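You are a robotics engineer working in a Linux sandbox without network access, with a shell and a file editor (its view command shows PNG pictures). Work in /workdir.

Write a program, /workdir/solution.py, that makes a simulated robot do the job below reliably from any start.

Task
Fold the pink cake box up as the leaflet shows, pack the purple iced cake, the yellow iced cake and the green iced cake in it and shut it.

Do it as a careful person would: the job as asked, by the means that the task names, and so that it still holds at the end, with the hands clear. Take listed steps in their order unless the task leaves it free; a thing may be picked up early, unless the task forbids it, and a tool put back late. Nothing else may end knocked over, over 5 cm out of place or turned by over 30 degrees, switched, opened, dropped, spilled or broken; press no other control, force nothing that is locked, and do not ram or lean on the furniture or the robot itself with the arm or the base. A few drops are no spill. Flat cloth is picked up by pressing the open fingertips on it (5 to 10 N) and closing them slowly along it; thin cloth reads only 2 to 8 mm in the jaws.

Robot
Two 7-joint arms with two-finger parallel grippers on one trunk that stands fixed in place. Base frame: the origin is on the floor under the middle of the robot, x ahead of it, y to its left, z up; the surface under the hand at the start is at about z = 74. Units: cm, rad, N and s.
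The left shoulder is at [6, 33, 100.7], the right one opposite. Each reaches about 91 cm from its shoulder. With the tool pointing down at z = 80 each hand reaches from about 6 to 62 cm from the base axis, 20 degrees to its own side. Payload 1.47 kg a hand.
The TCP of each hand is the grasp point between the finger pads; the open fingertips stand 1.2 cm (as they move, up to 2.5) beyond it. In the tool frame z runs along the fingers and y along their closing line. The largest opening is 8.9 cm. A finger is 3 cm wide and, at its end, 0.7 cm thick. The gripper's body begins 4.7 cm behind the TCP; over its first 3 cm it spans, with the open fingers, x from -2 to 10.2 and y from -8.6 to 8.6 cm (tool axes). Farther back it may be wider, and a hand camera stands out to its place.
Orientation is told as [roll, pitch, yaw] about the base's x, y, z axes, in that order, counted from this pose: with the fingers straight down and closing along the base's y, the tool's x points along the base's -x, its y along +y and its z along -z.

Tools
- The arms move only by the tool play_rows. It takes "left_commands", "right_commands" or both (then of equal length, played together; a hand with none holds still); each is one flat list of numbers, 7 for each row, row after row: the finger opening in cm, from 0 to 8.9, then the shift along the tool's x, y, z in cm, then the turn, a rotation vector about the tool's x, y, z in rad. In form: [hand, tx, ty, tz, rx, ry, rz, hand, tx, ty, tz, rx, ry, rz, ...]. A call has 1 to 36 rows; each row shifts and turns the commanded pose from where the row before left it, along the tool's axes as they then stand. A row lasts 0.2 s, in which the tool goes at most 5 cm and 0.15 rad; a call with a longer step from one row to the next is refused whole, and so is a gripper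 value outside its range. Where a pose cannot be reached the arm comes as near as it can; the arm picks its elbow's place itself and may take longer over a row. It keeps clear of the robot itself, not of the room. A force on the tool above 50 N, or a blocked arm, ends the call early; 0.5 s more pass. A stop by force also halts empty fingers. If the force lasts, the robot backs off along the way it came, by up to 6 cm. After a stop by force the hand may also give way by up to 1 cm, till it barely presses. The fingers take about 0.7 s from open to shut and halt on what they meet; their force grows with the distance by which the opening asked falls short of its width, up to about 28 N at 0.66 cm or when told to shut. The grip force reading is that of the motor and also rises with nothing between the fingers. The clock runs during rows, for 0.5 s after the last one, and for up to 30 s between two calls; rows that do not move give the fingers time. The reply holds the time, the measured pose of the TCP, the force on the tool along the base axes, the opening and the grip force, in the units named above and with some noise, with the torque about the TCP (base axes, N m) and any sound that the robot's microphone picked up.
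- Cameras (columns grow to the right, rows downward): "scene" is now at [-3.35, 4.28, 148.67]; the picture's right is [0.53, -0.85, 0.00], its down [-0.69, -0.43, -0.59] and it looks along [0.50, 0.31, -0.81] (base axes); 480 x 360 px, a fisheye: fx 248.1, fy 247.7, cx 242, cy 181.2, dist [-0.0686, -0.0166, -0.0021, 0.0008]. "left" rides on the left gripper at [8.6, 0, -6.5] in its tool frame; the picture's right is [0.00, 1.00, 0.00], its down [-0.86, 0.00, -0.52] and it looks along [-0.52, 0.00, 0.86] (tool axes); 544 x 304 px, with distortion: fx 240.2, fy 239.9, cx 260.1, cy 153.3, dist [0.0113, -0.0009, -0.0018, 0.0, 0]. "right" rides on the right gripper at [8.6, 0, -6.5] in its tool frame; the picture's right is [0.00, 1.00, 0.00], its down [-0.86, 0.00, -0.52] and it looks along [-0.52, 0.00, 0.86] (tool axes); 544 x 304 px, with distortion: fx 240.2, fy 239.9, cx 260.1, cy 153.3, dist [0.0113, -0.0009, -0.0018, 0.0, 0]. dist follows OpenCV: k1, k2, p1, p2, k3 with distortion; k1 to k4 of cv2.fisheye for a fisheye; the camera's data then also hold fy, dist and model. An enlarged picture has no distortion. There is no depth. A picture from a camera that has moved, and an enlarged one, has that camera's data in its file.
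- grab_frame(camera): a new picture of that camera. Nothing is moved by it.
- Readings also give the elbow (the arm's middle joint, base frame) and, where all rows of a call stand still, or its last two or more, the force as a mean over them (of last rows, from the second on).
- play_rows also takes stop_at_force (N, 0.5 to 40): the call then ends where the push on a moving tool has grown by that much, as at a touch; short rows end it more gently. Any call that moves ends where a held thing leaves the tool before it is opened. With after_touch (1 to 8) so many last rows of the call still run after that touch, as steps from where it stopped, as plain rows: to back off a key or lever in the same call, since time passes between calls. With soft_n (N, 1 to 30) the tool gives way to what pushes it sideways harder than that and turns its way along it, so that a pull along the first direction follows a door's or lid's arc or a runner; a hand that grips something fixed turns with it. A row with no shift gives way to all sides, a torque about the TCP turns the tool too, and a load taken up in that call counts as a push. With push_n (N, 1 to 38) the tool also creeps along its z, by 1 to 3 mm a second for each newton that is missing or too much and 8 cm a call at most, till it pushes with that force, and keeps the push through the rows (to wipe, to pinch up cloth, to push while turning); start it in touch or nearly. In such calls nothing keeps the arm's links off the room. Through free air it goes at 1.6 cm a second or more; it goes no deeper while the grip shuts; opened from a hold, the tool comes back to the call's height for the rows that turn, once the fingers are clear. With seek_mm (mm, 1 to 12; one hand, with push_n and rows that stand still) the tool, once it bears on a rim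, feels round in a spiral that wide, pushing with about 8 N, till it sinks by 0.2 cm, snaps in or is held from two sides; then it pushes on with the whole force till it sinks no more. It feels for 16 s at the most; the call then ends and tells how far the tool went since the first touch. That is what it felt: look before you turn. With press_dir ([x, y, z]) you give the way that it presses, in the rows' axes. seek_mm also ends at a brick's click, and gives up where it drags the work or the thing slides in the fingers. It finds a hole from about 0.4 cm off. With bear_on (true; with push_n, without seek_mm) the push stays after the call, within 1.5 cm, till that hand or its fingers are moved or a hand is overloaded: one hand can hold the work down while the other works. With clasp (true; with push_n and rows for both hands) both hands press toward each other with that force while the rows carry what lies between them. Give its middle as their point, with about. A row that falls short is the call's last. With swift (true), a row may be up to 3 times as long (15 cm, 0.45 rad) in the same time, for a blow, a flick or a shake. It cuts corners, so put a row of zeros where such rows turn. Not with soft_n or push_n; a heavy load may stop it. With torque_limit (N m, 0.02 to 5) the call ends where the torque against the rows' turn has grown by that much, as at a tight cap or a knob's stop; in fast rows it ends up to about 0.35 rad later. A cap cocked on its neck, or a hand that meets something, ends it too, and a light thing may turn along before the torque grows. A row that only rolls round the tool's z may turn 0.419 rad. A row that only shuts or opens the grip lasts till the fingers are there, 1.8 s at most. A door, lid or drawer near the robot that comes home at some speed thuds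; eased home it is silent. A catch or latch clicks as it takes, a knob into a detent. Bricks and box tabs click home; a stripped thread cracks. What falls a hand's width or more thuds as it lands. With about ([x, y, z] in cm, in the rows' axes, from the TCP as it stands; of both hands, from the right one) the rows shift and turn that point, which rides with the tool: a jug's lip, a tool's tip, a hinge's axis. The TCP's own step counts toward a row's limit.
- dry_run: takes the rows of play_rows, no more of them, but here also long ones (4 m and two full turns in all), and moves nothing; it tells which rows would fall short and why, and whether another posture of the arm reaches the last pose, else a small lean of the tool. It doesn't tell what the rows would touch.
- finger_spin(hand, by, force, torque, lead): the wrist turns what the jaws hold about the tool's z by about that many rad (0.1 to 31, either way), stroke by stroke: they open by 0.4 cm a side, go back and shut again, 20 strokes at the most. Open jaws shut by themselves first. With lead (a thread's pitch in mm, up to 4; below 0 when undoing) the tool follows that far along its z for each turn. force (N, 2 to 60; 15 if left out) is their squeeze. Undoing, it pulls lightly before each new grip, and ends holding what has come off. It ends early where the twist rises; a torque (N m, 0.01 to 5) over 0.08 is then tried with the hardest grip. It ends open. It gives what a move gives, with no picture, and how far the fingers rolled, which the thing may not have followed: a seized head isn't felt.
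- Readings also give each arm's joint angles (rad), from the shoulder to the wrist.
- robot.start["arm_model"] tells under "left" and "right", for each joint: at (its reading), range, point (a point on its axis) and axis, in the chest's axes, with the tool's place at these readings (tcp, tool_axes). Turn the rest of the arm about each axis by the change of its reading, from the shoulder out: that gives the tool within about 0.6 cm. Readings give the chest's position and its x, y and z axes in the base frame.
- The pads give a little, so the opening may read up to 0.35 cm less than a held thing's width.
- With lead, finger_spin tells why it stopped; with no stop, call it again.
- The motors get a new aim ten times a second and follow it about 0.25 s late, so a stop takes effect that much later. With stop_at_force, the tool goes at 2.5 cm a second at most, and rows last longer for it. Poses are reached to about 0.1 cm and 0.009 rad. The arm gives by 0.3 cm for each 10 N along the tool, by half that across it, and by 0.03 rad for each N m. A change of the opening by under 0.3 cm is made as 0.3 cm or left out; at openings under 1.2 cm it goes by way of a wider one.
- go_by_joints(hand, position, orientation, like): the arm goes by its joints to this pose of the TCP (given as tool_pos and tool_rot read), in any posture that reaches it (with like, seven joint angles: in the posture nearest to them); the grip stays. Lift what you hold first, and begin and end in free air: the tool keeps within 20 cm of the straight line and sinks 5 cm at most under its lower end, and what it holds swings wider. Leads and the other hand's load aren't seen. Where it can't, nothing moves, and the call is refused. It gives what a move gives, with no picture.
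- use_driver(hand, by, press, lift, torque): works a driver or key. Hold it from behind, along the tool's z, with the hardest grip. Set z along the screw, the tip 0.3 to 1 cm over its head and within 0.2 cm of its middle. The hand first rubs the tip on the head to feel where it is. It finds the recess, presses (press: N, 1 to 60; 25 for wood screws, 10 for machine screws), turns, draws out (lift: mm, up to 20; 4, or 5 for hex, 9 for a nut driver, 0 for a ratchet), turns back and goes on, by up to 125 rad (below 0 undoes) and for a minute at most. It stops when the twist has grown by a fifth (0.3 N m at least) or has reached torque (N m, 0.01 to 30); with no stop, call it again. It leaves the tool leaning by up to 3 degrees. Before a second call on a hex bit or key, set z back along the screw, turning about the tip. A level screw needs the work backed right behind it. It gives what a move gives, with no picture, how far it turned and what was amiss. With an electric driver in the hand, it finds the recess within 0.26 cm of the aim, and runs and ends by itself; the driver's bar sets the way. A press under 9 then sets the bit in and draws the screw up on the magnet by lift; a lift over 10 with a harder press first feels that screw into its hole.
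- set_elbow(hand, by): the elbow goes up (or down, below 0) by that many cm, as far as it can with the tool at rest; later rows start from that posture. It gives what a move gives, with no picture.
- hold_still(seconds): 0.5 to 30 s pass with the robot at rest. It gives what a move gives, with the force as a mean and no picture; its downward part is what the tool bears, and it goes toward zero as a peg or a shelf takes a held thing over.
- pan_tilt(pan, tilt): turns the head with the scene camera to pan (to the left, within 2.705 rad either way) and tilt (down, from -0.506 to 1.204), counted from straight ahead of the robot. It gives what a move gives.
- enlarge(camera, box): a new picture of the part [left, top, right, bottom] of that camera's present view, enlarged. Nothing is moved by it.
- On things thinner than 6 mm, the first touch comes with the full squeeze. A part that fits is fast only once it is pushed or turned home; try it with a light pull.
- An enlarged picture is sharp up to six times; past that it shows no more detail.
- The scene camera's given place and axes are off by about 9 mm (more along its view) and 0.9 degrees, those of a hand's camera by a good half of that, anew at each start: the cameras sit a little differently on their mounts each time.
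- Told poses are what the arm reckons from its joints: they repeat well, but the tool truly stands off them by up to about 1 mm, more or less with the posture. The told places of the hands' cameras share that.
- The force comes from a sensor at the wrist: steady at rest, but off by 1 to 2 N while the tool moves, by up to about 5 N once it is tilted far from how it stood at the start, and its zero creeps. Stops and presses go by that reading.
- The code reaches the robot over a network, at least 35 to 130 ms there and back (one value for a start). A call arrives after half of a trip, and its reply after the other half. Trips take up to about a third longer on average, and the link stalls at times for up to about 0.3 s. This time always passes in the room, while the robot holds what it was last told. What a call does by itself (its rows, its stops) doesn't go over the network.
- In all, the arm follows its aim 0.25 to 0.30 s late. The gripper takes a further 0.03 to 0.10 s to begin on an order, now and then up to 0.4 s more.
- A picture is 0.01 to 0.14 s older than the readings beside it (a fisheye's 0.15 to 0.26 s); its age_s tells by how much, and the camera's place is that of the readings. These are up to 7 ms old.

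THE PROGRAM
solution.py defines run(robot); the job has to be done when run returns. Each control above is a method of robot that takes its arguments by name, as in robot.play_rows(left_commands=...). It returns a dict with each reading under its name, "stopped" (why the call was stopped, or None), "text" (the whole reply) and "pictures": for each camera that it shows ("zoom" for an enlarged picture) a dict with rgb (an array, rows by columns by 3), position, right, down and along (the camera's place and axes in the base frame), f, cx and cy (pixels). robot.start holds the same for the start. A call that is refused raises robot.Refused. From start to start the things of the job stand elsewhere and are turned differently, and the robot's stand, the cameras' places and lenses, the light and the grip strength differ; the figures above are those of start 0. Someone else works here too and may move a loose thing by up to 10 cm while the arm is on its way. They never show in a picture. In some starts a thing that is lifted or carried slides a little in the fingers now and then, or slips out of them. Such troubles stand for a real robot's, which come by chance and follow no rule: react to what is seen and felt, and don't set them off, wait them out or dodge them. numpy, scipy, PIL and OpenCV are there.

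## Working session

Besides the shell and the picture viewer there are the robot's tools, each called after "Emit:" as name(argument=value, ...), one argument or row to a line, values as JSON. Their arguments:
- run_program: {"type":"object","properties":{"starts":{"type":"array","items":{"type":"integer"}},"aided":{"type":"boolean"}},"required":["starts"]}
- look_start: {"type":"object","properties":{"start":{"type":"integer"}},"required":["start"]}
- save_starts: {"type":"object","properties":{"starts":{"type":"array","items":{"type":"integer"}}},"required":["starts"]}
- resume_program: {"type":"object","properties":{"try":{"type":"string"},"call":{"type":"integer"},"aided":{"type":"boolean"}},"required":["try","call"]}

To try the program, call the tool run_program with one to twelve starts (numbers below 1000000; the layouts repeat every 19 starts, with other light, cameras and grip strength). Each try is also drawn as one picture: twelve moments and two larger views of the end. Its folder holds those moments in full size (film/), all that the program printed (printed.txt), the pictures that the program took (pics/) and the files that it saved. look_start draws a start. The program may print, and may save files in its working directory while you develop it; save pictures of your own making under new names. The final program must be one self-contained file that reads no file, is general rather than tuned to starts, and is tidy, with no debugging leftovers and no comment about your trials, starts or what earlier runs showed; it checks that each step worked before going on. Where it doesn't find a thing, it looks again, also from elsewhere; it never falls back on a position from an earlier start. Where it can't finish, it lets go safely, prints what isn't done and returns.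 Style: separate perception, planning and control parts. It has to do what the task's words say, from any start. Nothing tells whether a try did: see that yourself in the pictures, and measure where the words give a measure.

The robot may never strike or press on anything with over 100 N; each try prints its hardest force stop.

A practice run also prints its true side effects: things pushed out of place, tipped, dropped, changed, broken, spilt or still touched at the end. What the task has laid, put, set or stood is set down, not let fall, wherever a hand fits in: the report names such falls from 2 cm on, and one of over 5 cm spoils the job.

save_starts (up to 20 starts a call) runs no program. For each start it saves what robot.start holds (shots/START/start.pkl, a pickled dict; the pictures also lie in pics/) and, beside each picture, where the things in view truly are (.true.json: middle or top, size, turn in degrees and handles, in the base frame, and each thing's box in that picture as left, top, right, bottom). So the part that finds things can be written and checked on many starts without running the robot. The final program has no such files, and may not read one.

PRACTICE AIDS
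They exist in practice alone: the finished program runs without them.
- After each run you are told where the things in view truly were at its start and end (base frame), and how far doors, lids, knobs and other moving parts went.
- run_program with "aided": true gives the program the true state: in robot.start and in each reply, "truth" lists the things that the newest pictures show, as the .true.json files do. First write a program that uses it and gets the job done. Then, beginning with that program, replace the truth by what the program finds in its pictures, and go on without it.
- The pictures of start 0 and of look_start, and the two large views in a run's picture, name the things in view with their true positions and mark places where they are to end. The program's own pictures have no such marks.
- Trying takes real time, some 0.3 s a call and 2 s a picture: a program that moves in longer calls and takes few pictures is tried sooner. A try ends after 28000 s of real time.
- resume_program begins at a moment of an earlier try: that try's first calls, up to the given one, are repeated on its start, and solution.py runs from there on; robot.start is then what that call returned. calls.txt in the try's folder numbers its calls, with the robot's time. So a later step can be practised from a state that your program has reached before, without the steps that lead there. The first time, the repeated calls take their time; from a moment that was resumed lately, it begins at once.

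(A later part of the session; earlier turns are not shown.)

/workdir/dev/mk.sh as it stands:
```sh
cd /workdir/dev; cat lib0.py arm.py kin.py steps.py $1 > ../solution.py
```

```bash
cd /workdir; cat src/p4.py; ls runs/076_start1004 runs/076_start1004/film | head -60; ls runs/076_start1004/pics | tail -30
```

```text
# ======================================================================================================
# Control
# ======================================================================================================

class Rig:
    """The robot, with poses and forces told in the box's frame."""

    def __init__(self, robot, box):
        self.robot, self.box, self.readings = robot, box, robot.start
        self.clicks, self.wall = 0, np.inf
        self.cameras = {name: Camera(name) for name in (LEFT, RIGHT, SCENE)}
        self.hands = {side: Hand(self, side) for side in (LEFT, RIGHT)}
        self.overview = None

    @property
    def frame(self):
        return self.box.frame

    def local(self, tip, rot=None, gap=None):
        """A pose that is given in the world."""
        return Pose(self.frame.to_local(tip), None if rot is None else self.frame.rot.T @ rot, gap)

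    def call(self, control, **arguments):
        try:
            reply = getattr(self.robot, control)(**arguments)
        except self.robot.Refused as refusal:
            raise Trouble(f'{control} was refused: {refusal}') from None
        if 'left_tool_pos' in reply:
            self.readings = reply
        self.clicks += ''.join(re.findall(r'heard:.*', reply.get('text', ''))).count('click')
        return reply

    def wait(self, seconds):
        self.call('hold_still', seconds=seconds)

    def look(self, name):
        picture = Picture(self.call('grab_frame', camera=name)['pictures'][name], self.cameras[name])
        if name == SCENE:
            self.overview = picture
        return picture

    def zoom(self, points):
        """An enlarged picture from the head camera that holds these points of the world."""
        pixels, size = self.overview.project(points), vec(*self.overview.rgb.shape[1::-1])
        half = size / 2 * min(1, ((np.ptp(pixels, axis=0) + 24) / size).max())
        middle = np.clip((pixels.min(0) + pixels.max(0)) / 2, half, size - half)
        reply = self.call('enlarge', camera=SCENE, box=[*(middle - half).tolist(), *(middle + half).tolist()])
        return Picture(reply['pictures']['zoom'], self.cameras[SCENE])

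    def move(self, ways, step=4.0, swing=0.13, **options):
        """Take each hand through its way points. Returns True if that ended early at a touch."""
        paths = {hand: trace(hand.pose(), poses, step, swing) for hand, poses in ways.items()}
        count, done, restarts = max(map(len, paths.values())), 0, 0
        while done < count:
            rows = range(done, min(count, done + 36))
            commands = {hand.side + '_commands': hand.rows([path[min(i, len(path) - 1)] for i in rows])
                        for hand, path in paths.items()}
            stopped = self.call('play_rows', **commands, **options)['stopped']
            for hand in paths:
                hand.update_aim(bool(stopped) or 'push_n' in options)
            if not stopped:
                done = rows.stop
            elif 'as much as was asked' in stopped:
                return True
            elif 'held thing left' not in stopped or restarts > 4 or any(hand.grasp for hand in paths):
                raise Trouble(stopped)
            else:       # no cake was carried: the fingers have only come off the card
                restarts += 1
                done += int(re.search(r'row (\d+)', stopped).group(1)) - 1
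        return False


class Hand:
    def __init__(self, rig, side):
        self.rig, self.side, self.arm = rig, side, Arm(rig.readings, side)
        self.aim, self.gap = self.tool(), min(8.9, self.read('grip_width'))
        self.grasp, self.strain = None, np.zeros(3)

    def read(self, name):
        return self.rig.readings[f'{self.side}_{name}']

    def tool(self):
        rot = Rotation.from_euler('xyz', self.read('tool_rot')).as_matrix()
        return vec(*self.read('tool_pos')), rot @ POINTING_DOWN

    def force(self):
        return self.read('contact_force') @ self.rig.frame.rot

    def pose(self, measured=False):
        (tcp, rot), gap = (self.tool(), self.read('grip_width')) if measured else (self.aim, self.gap)
        return Pose(self.rig.frame.to_local(tcp + tip_length(gap) * rot[:, 2]), self.rig.frame.rot.T @ rot, gap)

    def tool_at(self, pose):
        frame = self.rig.frame
        tip, rot, gap = within_reach(Pose(frame.to_world(pose.tip), frame.rot @ pose.rot, pose.gap), self.arm.shoulder)
        return tip - tip_length(gap) * rot[:, 2], rot

    def rows(self, path):
        """The commands that take the aim along a path."""
        commands = []
        for pose in path:
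            (tcp, rot), self.aim = self.aim, self.tool_at(pose)
            self.gap = float(np.clip(pose.gap, 0, 8.9))
            commands += [self.gap, *((self.aim[0] - tcp) @ rot), *Rotation.from_matrix(rot.T @ self.aim[1]).as_rotvec()]
        return [float(number) for number in commands]

    def update_aim(self, lost):
        """After a stop, a press or a row that fell short, the robot goes on from where the tool is."""
        tcp, rot = self.tool()
        astray = norm(tcp - self.aim[0]) > 0.5 or Rotation.from_matrix(rot.T @ self.aim[1]).magnitude() > 0.04
        if lost or (astray and norm(self.force()) < 2.5):
            self.aim = tcp, rot

    def move(self, *ways, **options):
        return self.rig.move({self: ways}, **options)

    def shift(self, *offset, **options):
        self.move(Pose(self.pose().tip + offset), **options)

    def jump(self, pose, may_flip=True):
        """Go to a pose through free air, and over the lid if that stands in the way."""
        if pose.gap is not None and abs(pose.gap - self.gap) > 0.2:
            self.move(Pose(gap=pose.gap))
        start = self.pose().tip
        height = passing_height(self.rig.box, start, pose.tip)
        if height > start[2]:
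            self.shift(0, 0, height - start[2])
        self.swing(pose._replace(tip=vec(*pose.tip[:2], max(height, pose.tip[2]))), may_flip)
        if height > pose.tip[2]:
            self.move(pose)

    def swing(self, pose, may_flip):
        """Go to a pose by the joints, in a well-chosen posture. A flipped wrist cannot be stood upright."""
        tcp, rot = self.tool_at(pose._replace(gap=self.gap))
        if norm(tcp - self.aim[0]) < 1 and np.allclose(rot, self.aim[1], atol=0.05):
            self.move(pose)
            return
        joints = self.arm.posture(tcp, rot, self.read('joint angles'), self.rig.wall, may_flip)
        if joints is None:
            raise Trouble(f'the {self.side} hand does not reach')
        orientation = Rotation.from_matrix(rot @ POINTING_DOWN).as_euler('xyz')
        stopped = self.rig.call('go_by_joints', hand=self.side, position=tcp.tolist(),
                                orientation=orientation.tolist(), like=joints.tolist())['stopped']
        self.aim = tcp, rot
        self.update_aim(bool(stopped))
        if stopped:
            raise Trouble(stopped)

    def come_down(self, *ways, force=6):
        if self.move(*ways, step=0.5, stop_at_force=force):
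            raise Trouble(f'the {self.side} hand came down on something')

    def touch(self, pose, depth, force=3):
        """From a pose, go down until the fingers touch. Returns the force read before the touch."""
        self.come_down(pose, STAY, STAY)
        idle = self.force()
        if not self.move(Pose(pose.tip - depth * UP), step=0.2, stop_at_force=force):
            raise Trouble(f'the {self.side} hand touched nothing')
        return idle

    def press(self, force, shift=(0, 0, 0)):
        """Press straight down, and keep on pressing until this hand moves again."""
        pose = self.pose()
        self.move(Pose(pose.tip + shift), STAY, STAY, STAY, step=0.3, push_n=force, bear_on=True,
                  press_dir=(-UP @ pose.rot).tolist())

    def hold_down(self, hold, force=30):
        """Pin the box, and trim the sideways force so that it stays put when the other hand pushes."""
        self.jump(Pose(hold.spot + 12 * UP, hold.rot, 0))
        idle = self.touch(Pose(hold.spot + 1.5 * UP), 1.5)
        self.press(12)
        felt = self.force() - idle
        excess = felt[:2] * force / max(felt[2], 8) - hold.pull
        for _ in range(3):
            shift = vec(*excess, 0) / 16
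            self.strain += shift
            self.press(force, shift)
            excess = (self.force() - idle)[:2] - hold.pull
            if norm(excess) < 2:
                break

    def let_up(self):
        """Come off what the hand presses on without dragging it."""
        relaxed, self.strain = self.pose().tip - self.strain, np.zeros(3)
        self.move(Pose(relaxed + 1.4 * UP), Pose(relaxed + 4 * UP), step=0.7)
        self.update_aim(True)
        self.shift(*(5 * UP - 5 * self.pose().rot[:, 2]))

    def foot(self):
        """Where the foot of the carried cake is."""
        return self.pose().tip - self.grasp.height * UP

    def carry(self, *feet, step=2.5):
        self.move(*[Pose(foot + self.grasp.height * UP) for foot in feet], step=step)

    def withdraw(self):
        """Set down what the hand carries, let go, and back out along the fingers."""
        grasp, self.grasp = self.grasp, None
        if grasp and self.read('gripper_force') > 0.4:
            self.move(Pose(self.pose().tip * (1, 1, 0) + grasp.height * UP), step=0.3, stop_at_force=3)
        if grasp or (self.read('gripper_force') > 5 and self.read('grip_width') > 0.2):
            self.move(Pose(gap=min(8.9, self.read('grip_width') + 2)), STAY, STAY)
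        if self.pose().tip[2] < 12:
            self.let_up()

    def look(self):
        self.rig.wait(0.5)
        return self.rig.look(self.side)
runs/076_start1004:
calls.txt
film
film.png
pics
printed.txt
solution.py

runs/076_start1004/film:
00_0s.png
01_41s.png
02_63s.png
03_107s.png
04_144s.png
05_215s.png
06_282s.png
07_416s.png
08_486s.png
09_607s.png
10_714s.png
11_843s.png
490_left.json
490_left.png
492_right.json
492_right.png
493_zoom.json
493_zoom.png
506_left.json
506_left.png
508_right.json
508_right.png
509_zoom.json
509_zoom.png
521_left.json
521_left.png
523_right.json
523_right.png
524_zoom.json
524_zoom.png
537_left.json
537_left.png
539_right.json
539_right.png
540_zoom.json
540_zoom.png
552_left.json
552_left.png
554_right.json
554_right.png
555_zoom.json
555_zoom.png
```

```bash
cd /workdir; cat src/mk.sh; ls src; cat src/dbg.py 2>/dev/null | head -120; cat dev/tr.py; src/mk.sh dbg 'TRIES=2; VERBOSE=False; LAST=12'; tail -5 solution.py
```

```text
#!/bin/bash
# mk.sh            -> final ; mk.sh dbg 'PYCODE' ; mk.sh resume 'RUN RUN..' STEP 'PYCODE'
cd /workdir/src; cat p1.py p2.py p3.py p4.py p5.py > ../solution.py
if [ "$1" = dbg ]; then cat dbg.py >> ../solution.py; echo "$2" >> ../solution.py; fi
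if [ "$1" = resume ]; then cat dbg.py >> ../solution.py
 for r in $2; do echo "STATES.append('$(cat ../runs/$r/state$3.txt)'); FIRST=$3" >> ../solution.py; echo $r $(grep "^STEP $3 " ../runs/$r/dbg.txt); done; echo "$4" >> ../solution.py; fi
python3 -m pyflakes ../solution.py 2>/dev/null | head; python3 -c "exec(open('/workdir/solution.py').read())"; wc -l ../solution.py
dbg.py
mk.sh
p1.py
p2.py
p3.py
p4.py
p5.py


# ---- DEBUG (not part of the final program)
import pickle, base64, zlib, time, traceback, sys
_print=print; _t=open('trace.txt','w',buffering=1) if __name__!='__main__' else None; _f=open('dbg.txt','w',buffering=1) if __name__!='__main__' else None
def print(*a,**k):
    _print(*a,**{**k,'file':_f})
    if str(a[0]).startswith(('Could','Not done','The box','END')): _print(*a)
np.set_printoptions(precision=2, suppress=True, linewidth=200)
TN={'near side':'left side','far side':'right side','near front ear':'left front ear','far front ear':'right front ear','near back ear':'left back ear','far back ear':'right back ear','near wing':'left lid wing','far wing':'right lid wing','flap':'lid flap'}
AB={'right side':'RS','left side':'LS','right front ear':'RFE','left front ear':'LFE','right back ear':'RBE','left back ear':'LBE','front wall':'FW','wall top':'WT','inner wall':'IW','back wall':'BW','lid':'LID','left lid wing':'LW','right lid wing':'RW','lid flap':'FL'}
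G={'n':0,'truth':{},'job':None,'fit':None,'log':[]}
def T(): return f"[{G['n']} {G['job'].rig.readings['time']:.0f}s]"
def angs(only=None): return ' '.join(f"{v}={G['truth'][k]['now']:.0f}" for k,v in AB.items() if k in G['truth'] and (not only or v in only.split()) and abs(G['truth'][k]['now'])>0.5)
def boxerr(f):
    t=G['truth'].get('pink cake box')
    return f"at {f.origin} {f.yaw:.1f}"+(f" err {f.origin[:2]-t['centre'][:2]} {wrap(f.yaw-t['yaw']):.1f}" if t else '')
_call=Rig.call
def call(self,control,**a):
    G['n']+=1; r=_call(self,control,**a)
    for t in r.get('truth') or []: G['truth'][t['name'].replace('pink cake box ','')]=t
    for ln in r.get('text','').split('\n'):
        if 'heard' in ln: print('   ',T(),ln)
    if r.get('stopped') and 'as much as was asked' not in r['stopped']: print('    STOP',T(),r['stopped'])
    for h in (LEFT,RIGHT):
        if h+'_contact_force' in r and norm(r[h+'_contact_force'])>40: print('    FORCE',T(),h,r[h+'_contact_force'])
    if control=='play_rows':
        for h in (LEFT,RIGHT):
            if h+'_commands' in a:
                H=self.hands[h]; m=H.pose(True); _print(T(),h[0],len(a[h+'_commands'])//7,m.tip,'d',m.tip-H.pose().tip,'g',round(m.gap,2),H.read('gripper_force'),'F',H.force(),'|',angs(TRACE),'|',np.array(H.read('joint angles')),H.read('elbow'),file=_t)
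    if control in('play_rows','go_by_joints') and r['left_elbow'][1]>self.wall-13 and ('left_commands' in a or a.get('hand')==LEFT): print('    ELBOW',T(),control[0],len(a.get('left_commands',[]))//7,r['left_elbow'],round(self.wall),np.array(r['left_joint angles']))
    if control=='go_by_joints':
        e=np.abs(np.array(r[a['hand']+'_joint angles'])-a['like']).max()
        if e>0.5: print('    posture',T(),np.array(a['like']),r[a['hand']+'_joint angles'])
    return r
Rig.call=call
_ua=Hand.update_aim
def ua(self,lost):
    a=self.aim; _ua(self,lost)
    if not lost and self.aim is not a: print('    SHORT',T(),self.side,self.aim[0]-a[0],round(Rotation.from_matrix(a[1].T@self.aim[1]).magnitude(),3),self.read('joint angles'))
Hand.update_aim=ua
def record(kind,box,pictures,**k):
    if KEEP: G['log'].append(dict(kind=kind,n=G['n'],frame=(*box.frame.origin,box.frame.yaw),angles=dict(box.angles),loose=set(box.loose),truth=dict(G['truth']),
        pics=[(p.camera.name,p.camera.cast.copy(),p.camera.error.copy(),{**p.data,'rgb':cv2.imencode('.png',np.asarray(p.data['rgb']))[1]}) for p in pictures],**k))
_fit=fit_box
def fit_box(box,pictures,calibrate=False,reaches=(1.2,0.5,0.3)):
    record('fit',box,pictures,calibrate=calibrate,reaches=reaches)
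    r=_fit(box,pictures,calibrate,reaches); print('    fit',T(),''.join(p.camera.name[0] for p in pictures),f'{r[0]:.2f}/{r[1]}',boxerr(box.frame))
    if calibrate: print('      ',*[f"{c.name[0]} {np.degrees(c.error[:3])} {c.error[3:]} {c.cast}" for c in G['job'].rig.cameras.values()])
    return r
_mc=measure_crease
def measure_crease(box,pictures,name,lo,hi):
    record('crease',box,pictures,name=name,lo=lo,hi=hi)
    a=_mc(box,pictures,name,lo,hi); t=G['truth'].get(TN.get(name,name)); print('    crease',name,a,'true',t and t['now']); return a
measure_crease=measure_crease
_sc=Job.see_cake
def sc(self,colour,pictures,near,reach):
    record('cake',self.box,pictures if reach<20 or colour=='purple' else [],colour=colour,near=near,reach=reach)
    r=_sc(self,colour,pictures,near,reach); c=self.cakes.get(colour); t=G['truth'].get(colour+' iced cake')
    if not r or reach<20 or (t and norm(c.centre[:2]-t['centre'][:2])>1): print('    cake',T(),colour,len(pictures),*((c.centre[:2],round(c.yaw),round(c.misfit,2)) if r else ('NONE',)),*(('err',c.centre[:2]-t['centre'][:2],round(wrap(c.yaw-t['yaw'],-90,180)),t['tilt']) if r and t else (t and t['centre'],)))
    return r
Job.see_cake=sc
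_is=shows_cake
def shows_cake(picture,colour,point):
    record('share',G['job'].box,[picture],colour=colour,point=point)
    r=_is(picture,colour,point); t=G['truth'].get(colour+' iced cake'); print('    share',T(),colour,int(r),*((t['centre']-point,t['yaw'],t['tilt']) if t else ()),[G['job'].rig.readings[h+'_gripper_force'] for h in (LEFT,RIGHT)]); return r
_mt=Job.map_table
def mt(self,pictures):
    record('table',self.box,pictures); _mt(self,pictures); t=self.table; print('    table',vec(t.front,t.far,t.right,t.left))
Job.map_table=mt
_hd=Hand.hold_down
def hd(self,*a,**k): _hd(self,*a,**k); print('    hold',T(),self.force(),self.strain)
Hand.hold_down=hd
_touch=Hand.touch
def touch(self,*a,**k):
    r=_touch(self,*a,**k)
    if VERBOSE: print('    touch',T(),self.side[0],self.pose(True).tip,self.force()-r)
    return r
Hand.touch=touch
def state(job):
    r=job.rig
    return base64.b64encode(zlib.compress(pickle.dumps(dict(n=G['n'],start={k:START[k] for k in('arm_model','chest position','chest axes')},frame=(*job.box.frame.origin,job.box.frame.yaw),angles=job.box.angles,loose=job.box.loose,
        cams={k:vars(c) for k,c in r.cameras.items()},wall=r.wall,hands={k:(h.aim,h.gap,h.strain) for k,h in r.hands.items()},readings={k:v for k,v in r.readings.items() if k not in('pictures','truth','arm_model')},
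        cakes={k:tuple(c) for k,c in job.cakes.items()},goal=job.goal and tuple(job.goal.origin),hold=[k for k,v in globals().items() if v is job.hold and v is not None],
        table=job.table and {**vars(job.table),'grid':job.table.grid[::4,::4].astype('f4'),'room':job.table.room[::4,::4].round(1).astype('f2')},overview=r.overview and {**r.overview.data,'rgb':None})))).decode()
def restore(robot,s):
    s=pickle.loads(zlib.decompress(base64.b64decode(s))); robot.start={**s['readings'],**s['start']}; job=Job(robot); r=job.rig; G['n']=s['n']
    job.box.frame=Frame(*s['frame']); job.box.angles=s['angles']; job.box.loose=s['loose']; r.wall=s['wall']
    for k,c in s['cams'].items(): vars(r.cameras[k]).update(c)
    for k,h in s['hands'].items(): r.hands[k].aim,r.hands[k].gap,r.hands[k].strain=h
    job.cakes={k:Cake(*c) for k,c in s['cakes'].items()}; job.goal=s['goal'] and Frame(*s['goal']); job.hold=globals()[s['hold'][0]] if s['hold'] else None
    if s['table']:
        job.table=Table.__new__(Table); vars(job.table).update(s['table'])
        for k in('grid','room'): setattr(job.table,k,getattr(job.table,k).astype(float).repeat(4,0).repeat(4,1))
    if s['overview']: r.overview=Picture({**s['overview'],'rgb':np.zeros((360,480,3),'u1')},r.cameras[SCENE])
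    return job
def run(robot):
    global START
    STATE=STATES and min(STATES,key=lambda s:abs(pickle.loads(zlib.decompress(base64.b64decode(s)))['readings']['time']-robot.start['time']))
    job=restore(robot,STATE) if STATE else Job(robot); START=robot.start; G['job']=job; t0=time.time()
    steps=job.steps(); persist=job.persist; Job.ATTEMPTS=TRIES
    def p(title,*a):
        i=[s[0] for s in steps].index(title); open(f'state{i}.txt','w').write(state(job))
        print(f'STEP {i}',T(),title,f'real {time.time()-t0:.0f} cpu {time.process_time():.0f}'); r=persist(title,*a); print('   =',angs()); return r
    job.persist=p; job.steps=lambda: steps[FIRST:LAST]
    try: (EXTRA(job) if EXTRA else job.run())
    except Exception: traceback.print_exc(file=sys.stdout); traceback.print_exc(file=_f)
    print('END',T(),f'real {time.time()-t0:.0f}')
    if KEEP: pickle.dump(G['log'],open('log.pkl','wb'))
STATES=[]; TRACE=None; FIRST=0; LAST=None; KEEP=True; VERBOSE=True; TRIES=Job.ATTEMPTS; EXTRA=None
import sys,re
# tr.py RUN first last [angles]
r,a,z=sys.argv[1],int(sys.argv[2]),int(sys.argv[3]); names=(sys.argv[4] if len(sys.argv)>4 else 'RS LS RFE LFE FW WT IW').split()
for l in open(f'/workdir/runs/{r}/trace.txt'):
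    n=int(l[1:].split()[0])
    if a<=n<=z:
        p=l.split('|'); print(re.sub(r' +',' ',re.sub(r'\d+s\]',']',p[0])+' '.join(x for x in p[1].split() if x.split('=')[0] in names)).replace('[ ','['))
1857 ../solution.py
    except Exception: traceback.print_exc(file=sys.stdout); traceback.print_exc(file=_f)
    print('END',T(),f'real {time.time()-t0:.0f}')
    if KEEP: pickle.dump(G['log'],open('log.pkl','wb'))
STATES=[]; TRACE=None; FIRST=0; LAST=None; KEEP=True; VERBOSE=True; TRIES=Job.ATTEMPTS; EXTRA=None
TRIES=2; VERBOSE=False; LAST=12
```

Emit:
run_program(
  starts=[1004,92,111,130],
  aided=true,
)

```text
start 1004: the program ran to its end; ended at 741 s after 445 calls; force stops 0; side effects: none; picture: runs/077_start1004/film.png
truly, at the start (base frame, cm): pink cake box middle [40.8, 30.7, 74.1], turned -111.0 degrees; purple iced cake middle [30.6, 54.7, 75.2], turned 54.0 degrees; pink cake box inside top [41.0, 30.7, 74.3], turned -111.0 degrees; yellow iced cake middle [53.1, 48.9, 75.2], turned 127.0 degrees; green iced cake middle [38.4, 11.5, 75.2], turned 13.0 degrees; pink cake box right back ear middle [45.1, 17.5, 74.1], turned to 0.0 degrees (shut 90.0, open 0.0); pink cake box right lid wing middle [53.5, 15.3, 74.1], turned to 0.0 degrees (shut 90.0, open 0.0); pink cake box left side middle [44.7, 40.8, 74.1], turned to 0.0 degrees (shut 90.0, open 0.0); pink cake box left front ear middle [36.3, 44.0, 74.1], turned to -0.0 degrees (shut 90.0, open 0.0); pink cake box right side middle [36.9, 20.6, 74.1], turned to 0.0 degrees (shut 90.0, open 0.0); pink cake box left back ear middle [52.9, 37.6, 74.1], turned to 0.0 degrees (shut 90.0, open 0.0); pink cake box front wall middle [32.6, 33.9, 74.1], turned to -0.0 degrees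 (shut 90.0, open 0.0); pink cake box lid middle [56.8, 24.5, 74.1], turned to -0.0 degrees (shut 90.0, open 0.0); pink cake box wall top middle [30.3, 34.8, 74.1], turned to -0.0 degrees (shut 90.0, open 0.0); pink cake box back wall middle [49.0, 27.5, 74.1], turned to -0.0 degrees (shut 90.0, open 0.0); napkin middle [53.0, -19.4, 75.9], its own corners [[51.6, -22.1, 74.0], [42.5, -17.7, 74.1], [51.8, -10.9, 74.6], [65.9, -26.5, 74.1]], 24% lying open
truly, at the end (base frame, cm): pink cake box middle [44.2, 17.8, 74.2], turned -3.0 degrees; purple iced cake middle [30.6, 54.7, 75.2], turned 54.0 degrees; pink cake box inside top [44.2, 18.0, 74.3], turned -3.0 degrees; yellow iced cake middle [53.1, 51.8, 75.2], turned 127.0 degrees; green iced cake middle [35.0, -5.4, 75.2], turned 13.0 degrees; pink cake box right back ear middle [50.6, 24.1, 76.2], turned to 83.6 degrees (shut 90.0, open 0.0); pink cake box back wall middle [44.6, 26.6, 74.2], turned to -0.0 degrees (shut 90.0, open 0.0); pink cake box lid middle [44.9, 34.9, 74.2], turned to 0.0 degrees (shut 90.0, open 0.0); pink cake box right lid wing middle [54.7, 34.7, 74.2], turned to 0.3 degrees (shut 90.0, open 0.0); pink cake box left back ear middle [38.3, 24.6, 76.2], turned to 84.5 degrees (shut 90.0, open 0.0); pink cake box right side middle [52.7, 17.4, 76.3], turned to 91.7 degrees (shut 90.0, open 0.0); pink cake box lid flap middle [45.3, 42.7, 74.2], turned to 0.1 degrees (shut 90.0, open 0.0); pink cake box left lid wing middle [35.2, 35.6, 74.2], turned to 0.2 degrees (shut 90.0, open 0.0); pink cake box left side middle [35.6, 18.2, 76.3], turned to 91.7 degrees (shut 90.0, open 0.0); pink cake box wall top middle [43.9, 11.4, 78.5], turned to 80.6 degrees (shut 90.0, open 0.0); pink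 cake box inner wall middle [43.9, 11.8, 76.4], turned to 98.4 degrees (shut 90.0, open 0.0)
truly, parts that move: pink cake box right back ear turns from 90 (shut) to 0 (open) degrees: 0 at the start, -69.9 to 143.2 on the way, 83.6 at the end; pink cake box right lid wing turns from 90 (shut) to 0 (open) degrees: 0 at the start, 0 to 0.3 on the way, 0.3 at the end; pink cake box left side turns from 90 (shut) to 0 (open) degrees: 0 at the start, 0 to 158 on the way, 91.7 at the end; pink cake box left front ear turns from 90 (shut) to 0 (open) degrees: -0 at the start, -70.1 to 150.7 on the way, 89.6 at the end; pink cake box right side turns from 90 (shut) to 0 (open) degrees: 0 at the start, -0.3 to 158 on the way, 91.7 at the end; pink cake box left back ear turns from 90 (shut) to 0 (open) degrees: 0 at the start, -70.1 to 143.9 on the way, 84.5 at the end; pink cake box front wall turns from 90 (shut) to 0 (open) degrees: -0 at the start, -0 to 90.9 on the way, 89.4 at the end; pink cake box lid turns from 90 (shut) to 0 (open) degrees: -0 at the start, -0.2 to 0.1 on the way, 0 at the end
Could not fold the near wing: stopped in row 4 (right hand): the arm was blocked (hand on something outside); the commanded pose is now the measured one
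Could not fold the near wing: stopped in row 7 (right hand): the arm was blocked (hand on something outside); the commanded pose is now the measured one
Not done: fold the near wing, fold the far wing
END [445 741s] real 825

start 92: the program ran to its end; ended at 779 s after 445 calls; force stops 0; side effects: cake box lid is still touched; picture: runs/077_start92/film.png
truly, at the start (base frame, cm): pink cake box middle [40.8, 30.7, 74.1], turned -111.0 degrees; purple iced cake middle [30.6, 54.7, 75.2], turned 54.0 degrees; pink cake box inside top [41.0, 30.7, 74.3], turned -111.0 degrees; yellow iced cake middle [53.1, 48.9, 75.2], turned 127.0 degrees; green iced cake middle [38.4, 11.5, 75.2], turned 13.0 degrees; pink cake box left front ear middle [36.3, 44.0, 74.1], turned to -0.0 degrees (shut 90.0, open 0.0); pink cake box left side middle [44.7, 40.8, 74.1], turned to 0.0 degrees (shut 90.0, open 0.0); pink cake box right lid wing middle [53.5, 15.3, 74.1], turned to 0.0 degrees (shut 90.0, open 0.0); pink cake box right back ear middle [45.1, 17.5, 74.1], turned to 0.0 degrees (shut 90.0, open 0.0); pink cake box front wall middle [32.6, 33.9, 74.1], turned to -0.0 degrees (shut 90.0, open 0.0); pink cake box wall top middle [30.3, 34.8, 74.1], turned to -0.0 degrees (shut 90.0, open 0.0); pink cake box inner wall middle [28.0, 35.7, 74.1], turned to 0.0 degrees (shut 90.0, open 0.0); napkin middle [53.0, -19.4, 75.9], its own corners [[51.6, -22.1, 74.0], [42.5, -17.7, 74.1], [51.8, -10.9, 74.6], [65.9, -26.5, 74.1]], 24% lying open; pink cake box left back ear middle [52.9, 37.6, 74.1], turned to 0.0 degrees (shut 90.0, open 0.0); pink cake box right side middle [36.9, 20.6, 74.1], turned to 0.0 degrees (shut 90.0, open 0.0); pink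 cake box back wall middle [49.0, 27.5, 74.1], turned to -0.0 degrees (shut 90.0, open 0.0)
truly, at the end (base frame, cm): pink cake box middle [43.7, 17.2, 74.2], turned -3.0 degrees; purple iced cake middle [30.6, 54.7, 75.2], turned 54.0 degrees; yellow iced cake middle [53.0, 51.8, 75.2], turned 127.0 degrees; green iced cake middle [35.0, -5.4, 75.2], turned 13.0 degrees; pink cake box lid middle [44.7, 34.3, 74.1], turned to 0.1 degrees (shut 90.0, open 0.0); pink cake box left lid wing middle [36.6, 35.1, 75.7], turned to 92.1 degrees (shut 90.0, open 0.0); pink cake box back wall middle [44.2, 26.1, 74.1], turned to -0.2 degrees (shut 90.0, open 0.0); pink cake box lid flap middle [45.1, 42.2, 74.1], turned to 0.2 degrees (shut 90.0, open 0.0); pink cake box right lid wing middle [52.7, 34.2, 75.7], turned to 94.7 degrees (shut 90.0, open 0.0); pink cake box right back ear middle [50.2, 23.4, 76.2], turned to 86.4 degrees (shut 90.0, open 0.0); pink cake box left side middle [35.1, 17.7, 76.3], turned to 91.7 degrees (shut 90.0, open 0.0); pink cake box right side middle [52.3, 16.8, 76.3], turned to 91.7 degrees (shut 90.0, open 0.0); pink cake box inner wall middle [43.4, 11.3, 76.5], turned to 98.9 degrees (shut 90.0, open 0.0); pink cake box right front ear middle [49.2, 10.6, 76.2], turned to 89.6 degrees (shut 90.0, open 0.0); leaflet middle [83.0, 28.6, 87.3], turned -92.0 degrees
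truly, parts that move: pink cake box left front ear turns from 90 (shut) to 0 (open) degrees: -0 at the start, -73.8 to 148 on the way, 89.6 at the end; pink cake box left side turns from 90 (shut) to 0 (open) degrees: 0 at the start, 0 to 159.1 on the way, 91.7 at the end; pink cake box right lid wing turns from 90 (shut) to 0 (open) degrees: 0 at the start, 0 to 159.3 on the way, 94.7 at the end; pink cake box right back ear turns from 90 (shut) to 0 (open) degrees: 0 at the start, -70.8 to 146.7 on the way, 86.4 at the end; pink cake box front wall turns from 90 (shut) to 0 (open) degrees: -0 at the start, -0 to 90.8 on the way, 89.4 at the end; pink cake box wall top turns from 90 (shut) to 0 (open) degrees: -0 at the start, -0 to 98.4 on the way, 80 at the end; pink cake box inner wall turns from 90 (shut) to 0 (open) degrees: 0 at the start, 0 to 109.3 on the way, 98.9 at the end; pink cake box left back ear turns from 90 (shut) to 0 (open) degrees: 0 at the start, -73.7 to 145.1 on the way, 85.7 at the end
The box is folded, packed and shut.
END [445 779s] real 870

start 111: the program ran to its end; ended at 768 s after 447 calls; force stops 0; side effects: none; picture: runs/077_start111/film.png
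truly, at the start (base frame, cm): pink cake box middle [40.8, 30.7, 74.1], turned -111.0 degrees; purple iced cake middle [30.6, 54.7, 75.2], turned 54.0 degrees; pink cake box inside top [41.0, 30.7, 74.3], turned -111.0 degrees; yellow iced cake middle [53.1, 48.9, 75.2], turned 127.0 degrees; green iced cake middle [38.4, 11.5, 75.2], turned 13.0 degrees; pink cake box right back ear middle [45.1, 17.5, 74.1], turned to 0.0 degrees (shut 90.0, open 0.0); pink cake box right lid wing middle [53.5, 15.3, 74.1], turned to 0.0 degrees (shut 90.0, open 0.0); pink cake box left front ear middle [36.3, 44.0, 74.1], turned to -0.0 degrees (shut 90.0, open 0.0); pink cake box left side middle [44.7, 40.8, 74.1], turned to 0.0 degrees (shut 90.0, open 0.0); pink cake box right side middle [36.9, 20.6, 74.1], turned to 0.0 degrees (shut 90.0, open 0.0); pink cake box left back ear middle [52.9, 37.6, 74.1], turned to 0.0 degrees (shut 90.0, open 0.0); pink cake box lid middle [56.8, 24.5, 74.1], turned to -0.0 degrees (shut 90.0, open 0.0); pink cake box back wall middle [49.0, 27.5, 74.1], turned to -0.0 degrees (shut 90.0, open 0.0); pink cake box front wall middle [32.6, 33.9, 74.1], turned to -0.0 degrees (shut 90.0, open 0.0); pink cake box wall top middle [30.3, 34.8, 74.1], turned to -0.0 degrees (shut 90.0, open 0.0); pink cake box inner wall middle [28.0, 35.7, 74.1], turned to 0.0 degrees (shut 90.0, open 0.0)
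truly, at the end (base frame, cm): pink cake box middle [44.3, 17.4, 74.2], turned -2.0 degrees; purple iced cake middle [30.6, 54.7, 75.2], turned 54.0 degrees; pink cake box inside top [44.3, 17.6, 74.3], turned -2.0 degrees; yellow iced cake middle [53.1, 51.8, 75.2], turned 128.0 degrees; green iced cake middle [35.1, -5.4, 75.2], turned 12.0 degrees; pink cake box right back ear middle [50.7, 23.7, 76.2], turned to 85.1 degrees (shut 90.0, open 0.0); pink cake box back wall middle [44.7, 26.2, 74.2], turned to -0.0 degrees (shut 90.0, open 0.0); pink cake box lid middle [45.0, 34.5, 74.2], turned to 0.0 degrees (shut 90.0, open 0.0); pink cake box right lid wing middle [54.8, 34.4, 74.2], turned to 0.3 degrees (shut 90.0, open 0.0); pink cake box left back ear middle [38.4, 24.2, 76.2], turned to 85.1 degrees (shut 90.0, open 0.0); pink cake box right side middle [52.9, 17.0, 76.3], turned to 91.8 degrees (shut 90.0, open 0.0); pink cake box lid flap middle [45.3, 42.4, 74.2], turned to 0.1 degrees (shut 90.0, open 0.0); pink cake box left lid wing middle [35.2, 35.2, 74.2], turned to 0.1 degrees (shut 90.0, open 0.0); pink cake box left side middle [35.7, 17.8, 76.3], turned to 91.7 degrees (shut 90.0, open 0.0); pink cake box wall top middle [44.0, 11.1, 78.5], turned to 80.1 degrees (shut 90.0, open 0.0); pink cake box inner wall middle [44.1, 11.4, 76.5], turned to 98.8 degrees (shut 90.0, open 0.0)
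truly, parts that move: pink cake box right back ear turns from 90 (shut) to 0 (open) degrees: 0 at the start, -70.8 to 144.1 on the way, 85.1 at the end; pink cake box right lid wing turns from 90 (shut) to 0 (open) degrees: 0 at the start, 0 to 0.3 on the way, 0.3 at the end; pink cake box left front ear turns from 90 (shut) to 0 (open) degrees: -0 at the start, -66.1 to 149.3 on the way, 89.6 at the end; pink cake box left side turns from 90 (shut) to 0 (open) degrees: 0 at the start, 0 to 156.8 on the way, 91.7 at the end; pink cake box right side turns from 90 (shut) to 0 (open) degrees: 0 at the start, -0.2 to 158.2 on the way, 91.8 at the end; pink cake box left back ear turns from 90 (shut) to 0 (open) degrees: 0 at the start, -66.1 to 144.6 on the way, 85.1 at the end; pink cake box lid turns from 90 (shut) to 0 (open) degrees: -0 at the start, -0.2 to 0.1 on the way, 0 at the end; pink cake box back wall turns from 90 (shut) to 0 (open) degrees: -0 at the start, -0.1 to 0.7 on the way, -0 at the end
Could not fold the near wing: stopped in row 4 (right hand): the arm was blocked (hand on something outside); the commanded pose is now the measured one
Could not fold the near wing: stopped in row 4 (right hand): the arm was blocked (hand on something outside); the commanded pose is now the measured one
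Not done: fold the near wing, fold the far wing
END [447 768s] real 863

start 130: the program ran to its end; ended at 784 s after 430 calls; force stops 0; side effects: cake box lid is still touched; picture: runs/077_start130/film.png
truly, at the start (base frame, cm): pink cake box middle [40.8, 30.7, 74.1], turned -111.0 degrees; purple iced cake middle [30.6, 54.7, 75.2], turned 54.0 degrees; pink cake box inside top [41.0, 30.7, 74.3], turned -111.0 degrees; yellow iced cake middle [53.1, 48.9, 75.2], turned 127.0 degrees; green iced cake middle [38.4, 11.5, 75.2], turned 13.0 degrees; pink cake box left side middle [44.7, 40.8, 74.1], turned to 0.0 degrees (shut 90.0, open 0.0); pink cake box left front ear middle [36.3, 44.0, 74.1], turned to -0.0 degrees (shut 90.0, open 0.0); pink cake box right lid wing middle [53.5, 15.3, 74.1], turned to 0.0 degrees (shut 90.0, open 0.0); pink cake box left back ear middle [52.9, 37.6, 74.1], turned to 0.0 degrees (shut 90.0, open 0.0); pink cake box right back ear middle [45.1, 17.5, 74.1], turned to 0.0 degrees (shut 90.0, open 0.0); pink cake box front wall middle [32.6, 33.9, 74.1], turned to -0.0 degrees (shut 90.0, open 0.0); pink cake box wall top middle [30.3, 34.8, 74.1], turned to -0.0 degrees (shut 90.0, open 0.0); pink cake box right side middle [36.9, 20.6, 74.1], turned to 0.0 degrees (shut 90.0, open 0.0); pink cake box back wall middle [49.0, 27.5, 74.1], turned to -0.0 degrees (shut 90.0, open 0.0); pink cake box inner wall middle [28.0, 35.7, 74.1], turned to 0.0 degrees (shut 90.0, open 0.0); pink cake box lid middle [56.8, 24.5, 74.1], turned to -0.0 degrees (shut 90.0, open 0.0)
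truly, at the end (base frame, cm): pink cake box middle [44.1, 16.4, 74.2], turned -4.0 degrees; purple iced cake middle [30.6, 54.7, 75.2], turned 54.0 degrees; yellow iced cake middle [53.1, 48.9, 75.2], turned 127.0 degrees; green iced cake middle [35.1, -5.4, 75.2], turned 13.0 degrees; pink cake box lid middle [45.4, 33.5, 74.1], turned to 0.1 degrees (shut 90.0, open 0.0); pink cake box left lid wing middle [37.3, 34.4, 75.7], turned to 92.3 degrees (shut 90.0, open 0.0); pink cake box back wall middle [44.8, 25.2, 74.1], turned to -0.1 degrees (shut 90.0, open 0.0); pink cake box lid flap middle [46.0, 41.3, 74.1], turned to 0.2 degrees (shut 90.0, open 0.0); pink cake box right lid wing middle [53.5, 33.2, 75.7], turned to 94.8 degrees (shut 90.0, open 0.0); pink cake box right back ear middle [50.7, 22.5, 76.2], turned to 84.7 degrees (shut 90.0, open 0.0); pink cake box left side middle [35.5, 17.1, 76.3], turned to 91.7 degrees (shut 90.0, open 0.0); pink cake box right side middle [52.7, 15.8, 76.3], turned to 91.7 degrees (shut 90.0, open 0.0); pink cake box inner wall middle [43.6, 10.5, 76.5], turned to 98.6 degrees (shut 90.0, open 0.0); pink cake box wall top middle [43.6, 10.1, 78.5], turned to 80.3 degrees (shut 90.0, open 0.0); pink cake box front wall middle [43.6, 9.8, 76.3], turned to 89.4 degrees (shut 90.0, open 0.0); leaflet middle [83.0, 28.6, 87.3], turned -92.0 degrees
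truly, parts that move: pink cake box left side turns from 90 (shut) to 0 (open) degrees: 0 at the start, 0 to 158.6 on the way, 91.7 at the end; pink cake box left front ear turns from 90 (shut) to 0 (open) degrees: -0 at the start, -72.1 to 149.9 on the way, 89.6 at the end; pink cake box right lid wing turns from 90 (shut) to 0 (open) degrees: 0 at the start, 0 to 159.5 on the way, 94.8 at the end; pink cake box left back ear turns from 90 (shut) to 0 (open) degrees: 0 at the start, -72 to 143.7 on the way, 84.5 at the end; pink cake box right back ear turns from 90 (shut) to 0 (open) degrees: 0 at the start, -70.5 to 143.6 on the way, 84.7 at the end; pink cake box front wall turns from 90 (shut) to 0 (open) degrees: -0 at the start, -0 to 91 on the way, 89.4 at the end; pink cake box wall top turns from 90 (shut) to 0 (open) degrees: -0 at the start, -0 to 99 on the way, 80.3 at the end; pink cake box right side turns from 90 (shut) to 0 (open) degrees: 0 at the start, -0.2 to 158.1 on the way, 91.7 at the end
The box is folded, packed and shut.
END [430 784s] real 889
```

```bash
cd /workdir; for r in 1004 111 92 130; do echo == $r; grep -A14 "^STEP 10 " runs/077_start$r/dbg.txt | cut -c1-170 | grep -v fit; n=$(grep "^STEP 10 " runs/077_start$r/dbg.txt | sed 's/.*\[\([0-9]*\) .*/\1/'); awk -v n=$n '{k=substr($1,2)+0; if (k>=n+10 && k<=n+24 && $3=="r") print}' runs/077_start$r/trace.txt | sed 's/|[^|]*|/|/' | tr -s ' '; done
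```

```text
== 1004
STEP 10 [412 688s] fold the near wing real 778 cpu 48
    SHORT [414 693s] left [-0.6  -0.11 -1.33] 0.015 [-0.003, 0.188, 0.026, 2.459, 1.005, 0.812, -0.862]
    STOP [429 717s] stopped in row 4 (right hand): the arm was blocked (hand on something outside); the commanded pose is now the measured one
Could not fold the near wing: stopped in row 4 (right hand): the arm was blocked (hand on something outside); the commanded pose is now the measured one
    STOP [443 738s] stopped in row 7 (right hand): the arm was blocked (hand on something outside); the commanded pose is now the measured one
Could not fold the near wing: stopped in row 7 (right hand): the arm was blocked (hand on something outside); the commanded pose is now the measured one
   = RS=92 LS=92 RFE=90 LFE=90 RBE=84 LBE=84 FW=89 WT=81 IW=98
Not done: fold the near wing, fold the far wing
END [445 741s] real 825
[424 704s] r 1 [ 1.97 17.55 12.05] d [-0.03 0.05 0.05] g 0.0 20.0 F [-0.11 0.3 -2.2 ] | [0.91 0.87 0.03 1.24 0.93 0.64 0.31] [21.79, -12.61, 115.49]
[425 709s] r 24 [ 2.05 17.58 1.5 ] d [0.05 0.08 0. ] g 0.0 19.9 F [-0.32 0.49 -2.2 ] | [0.87 1.07 0.12 1.18 0.99 0.52 0.15] [23.78, -11.09, 110.1]
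[426 711s] r 8 [ 2.08 17.59 0.82] d [0.08 0.09 0.82] g 0.0 20.3 F [-0.32 0.49 -0.5 ] | [0.86 1.09 0.13 1.17 0.99 0.52 0.14] [23.9, -10.98, 109.59]
[427 713s] r 4 [ 2.15 17.72 0.68] d [ 0.07 0.13 -0.14] g 0.0 20.1 F [-3.44 -3.56 10.9 ] | [0.86 1.1 0.14 1.16 1. 0.5 0.12] [24.02, -10.99, 109.4]
[428 715s] r 7 [ 2.16 17.74 0.68] d [0.77 0.6 0. ] g 0.0 20.1 F [ 1.38 -1.64 29.9 ] | [0.84 1.09 0.18 1.19 1.03 0.46 0.06] [24.21, -11.2, 109.61]
[429 717s] r 4 [ 2.14 17.73 0.76] d [0.19 0.12 0.08] g 0.0 20.4 F [-1. -0.05 -0.4 ] | [0.83 1.09 0.19 1.2 1.04 0.44 0.04] [24.3, -11.39, 109.8]
[430 719s] r 7 [ 3.14 18.49 4.59] d [ 0.03 0.05 -0.16] g 0.0 20.2 F [ 0.08 0.5 -2.3 ] | [0.85 1.05 0.14 1.16 0.98 0.51 0.15] [23.91, -11.51, 110.81]
[431 721s] r 3 [ 3.63 14.92 12.96] d [ 0.01 0.06 -0.04] g 0.0 20.4 F [-0.34 0.79 -2.4 ] | [0.81 0.8 0.13 1.36 0.95 0.57 0.18] [22.61, -14.79, 117.42]
== 111
STEP 10 [412 713s] fold the near wing real 810 cpu 48
    SHORT [414 717s] left [-0.63 -0.04 -1.38] 0.021 [0.009, 0.187, 0.03, 2.459, 1.018, 0.798, -0.846]
    STOP [429 741s] stopped in row 4 (right hand): the arm was blocked (hand on something outside); the commanded pose is now the measured one
Could not fold the near wing: stopped in row 4 (right hand): the arm was blocked (hand on something outside); the commanded pose is now the measured one
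    STOP [445 765s] stopped in row 4 (right hand): the arm was blocked (hand on something outside); the commanded pose is now the measured one
Could not fold the near wing: stopped in row 4 (right hand): the arm was blocked (hand on something outside); the commanded pose is now the measured one
   = RS=92 LS=92 RFE=90 LFE=90 RBE=85 LBE=85 FW=89 WT=80 IW=99
Not done: fold the near wing, fold the far wing
END [447 768s] real 863
[424 728s] r 1 [ 2.06 17.51 12.04] d [0.06 0.01 0.04] g 0.0 20.2 F [ 1.88 0.38 -1. ] | [0.89 0.87 0.04 1.25 0.93 0.65 0.3 ] [22.01, -12.92, 115.71]
[425 733s] r 24 [ 2.01 17.52 1.5 ] d [0.01 0.02 0. ] g 0.0 20.3 F [ 1.58 0.57 -0.8 ] | [0.85 1.06 0.12 1.19 0.99 0.53 0.14] [23.99, -11.41, 110.4]
[426 736s] r 8 [ 2.09 17.63 0.66] d [0.09 0.13 0.66] g 0.0 19.5 F [ 1.49 0.37 -0.3 ] | [0.85 1.09 0.13 1.18 0.99 0.52 0.12] [24.21, -11.19, 109.8]
[427 737s] r 4 [ 2.12 17.74 0.52] d [ 0.04 0.11 -0.13] g 0.0 20.7 F [-1.11 -4.35 12. ] | [0.84 1.09 0.15 1.18 1. 0.51 0.1 ] [24.29, -11.29, 109.6]
[428 739s] r 7 [ 2.13 17.74 0.54] d [0.72 0.72 0.02] g 0.0 19.9 F [ 3.09 0.34 29.9 ] | [0.82 1.09 0.19 1.2 1.04 0.46 0.03] [24.6, -11.59, 109.8]
[429 741s] r 4 [ 2.12 17.71 0.62] d [ 0.21 -0.02 0.09] g 0.0 20.3 F [ 1.51 -0.23 1. ] | [0.81 1.08 0.2 1.21 1.04 0.45 0.02] [24.59, -11.7, 110.0]
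[430 743s] r 7 [ 3.07 18.44 4.48] d [ 0.02 0. -0.15] g 0.0 20.1 F [ 1.49 0.17 -1. ] | [0.84 1.04 0.15 1.18 0.98 0.52 0.13] [24.09, -11.8, 111.1]
[431 745s] r 3 [ 3.66 14.8 12.92] d [ 0.08 -0.01 0.04] g 0.0 20.2 F [ 1.79 0.18 -0.8 ] | [0.79 0.79 0.14 1.37 0.96 0.58 0.16] [22.8, -15.19, 117.69]
== 92
STEP 10 [369 640s] fold the near wing real 726 cpu 45
    SHORT [371 644s] left [-0.72 -0.14 -1.39] 0.018 [0.01, 0.182, 0.026, 2.471, 1.012, 0.803, -0.864]
    hold [387 668s] [ 3.15 -2.63 31.  ] [-0.99 -0.54  0.  ]
    crease near wing 92.0 true 92.1
   = RS=92 LS=92 RFE=90 LFE=90 RBE=86 LBE=86 FW=89 WT=80 IW=99 LW=92
STEP 11 [408 712s] fold the far wing real 802 cpu 47
    SHORT [410 718s] right [-1.03 -0.51 -3.27] 0.046 [0.855, 1.058, 0.134, 1.208, 0.997, 0.506, 0.136]
    hold [424 736s] [-3.53  0.51 29.3 ] [ 0.04 -0.82  0.  ]
[381 655s] r 1 [ 1.97 17.46 12.01] d [-0.03 -0.04 0.01] g 0.0 18.9 F [ 0.01 -0.2 0.1 ] | [0.9 0.85 0.04 1.28 0.95 0.62 0.28] [21.69, -13.01, 116.09]
[382 660s] r 24 [ 2.01 17.59 1.5 ] d [0.01 0.09 0. ] g 0.0 18.5 F [-0.09 -0.21 0.4 ] | [0.86 1.05 0.13 1.22 1.01 0.51 0.13] [23.77, -11.3, 110.71]
[383 662s] r 8 [ 2.05 17.6 0.94] d [0.05 0.1 0.94] g 0.0 18.4 F [0.18 0.31 0.9 ] | [0.86 1.07 0.13 1.21 1.01 0.5 0.12] [23.89, -11.21, 110.29]
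[384 663s] r 4 [ 2.12 17.7 0.81] d [ 0.07 0.1 -0.14] g 0.0 18.3 F [-2.19 -3.73 10.5 ] | [0.85 1.07 0.14 1.2 1.02 0.49 0.1 ] [23.99, -11.3, 110.11]
[385 665s] r 7 [ 2.16 17.74 0.81] d [0.74 0.7 0. ] g 0.0 18.1 F [ 1.63 -0.51 29.5 ] | [0.83 1.07 0.18 1.22 1.05 0.45 0.03] [24.29, -11.49, 110.2]
[386 667s] r 4 [ 2.15 17.74 0.81] d [0.2 0.02 0.01] g 0.0 18.5 F [ 3.6 1.91 29.5 ] | [0.83 1.07 0.18 1.23 1.06 0.44 0.02] [24.31, -11.59, 110.3]
[387 668s] r 4 [ 2.16 17.74 0.81] d [ 0.09 -0.13 -0.01] g 0.0 18.2 F [ 3.15 -2.63 31. ] | [0.83 1.07 0.18 1.23 1.06 0.45 0.03] [24.2, -11.51, 110.3]
== 130
STEP 10 [353 640s] fold the near wing real 737 cpu 45
    SHORT [355 644s] left [-0.56 -0.04 -1.39] 0.014 [0.019, 0.199, 0.031, 2.447, 1.009, 0.806, -0.853]
    hold [371 670s] [ 4.46  1.95 30.  ] [-1.04 -0.65  0.  ]
    crease near wing 91.5 true 92.4
   = RS=92 LS=92 RFE=90 LFE=90 RBE=85 LBE=84 FW=89 WT=80 IW=99 LW=92
STEP 11 [393 715s] fold the far wing real 815 cpu 48
    SHORT [395 721s] right [-1.09 -0.59 -3.32] 0.049 [0.841, 1.038, 0.136, 1.243, 1.023, 0.49, 0.112]
    hold [409 740s] [-3.87  0.81 29.8 ] [ 0.   -0.83  0.  ]
    crease far wing 95.5 true 94.8
[365 656s] r 1 [ 1.97 17.57 12.03] d [-0.03 0.07 0.03] g 0.0 19.6 F [-0.26 0.78 0.3 ] | [0.89 0.84 0.03 1.3 0.96 0.61 0.28] [21.71, -13.22, 116.41]
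[366 661s] r 23 [ 1.97 17.44 1.56] d [-0.03 -0.06 0.06] g 0.0 19.5 F [-0.06 0.8 0.4 ] | [0.85 1.03 0.12 1.25 1.04 0.5 0.11] [23.92, -11.71, 111.31]
[367 663s] r 8 [ 1.99 17.47 0.82] d [-0.01 -0.03 0.82] g 0.0 20.0 F [-0.17 0.89 1.2 ] | [0.84 1.05 0.13 1.24 1.04 0.49 0.1 ] [24.11, -11.62, 110.8]
[368 664s] r 4 [ 2.04 17.52 0.7 ] d [ 0.05 0.06 -0.13] g 0.0 19.4 F [-2.58 -2.91 10.8 ] | [0.84 1.05 0.14 1.24 1.05 0.48 0.08] [24.2, -11.7, 110.62]
[369 666s] r 7 [ 2.06 17.55 0.7 ] d [0.79 0.7 0. ] g 0.0 19.8 F [ 2.48 1.7 29.5 ] | [0.82 1.05 0.18 1.26 1.09 0.43 0. ] [24.5, -11.91, 110.8]
[370 668s] r 4 [ 2.06 17.55 0.7 ] d [ 0.15 -0.06 -0. ] g 0.0 19.6 F [ 2.99 0.23 30.9 ] | [0.82 1.05 0.18 1.26 1.09 0.43 0. ] [24.41, -11.92, 110.81]
[371 670s] r 4 [ 2.07 17.55 0.7 ] d [ 0.13 0.04 -0. ] g 0.0 19.3 F [ 4.46 1.95 30. ] | [ 0.82 1.05 0.19 1.26 1.09 0.43 -0. ] [24.41, -11.92, 110.81]
```

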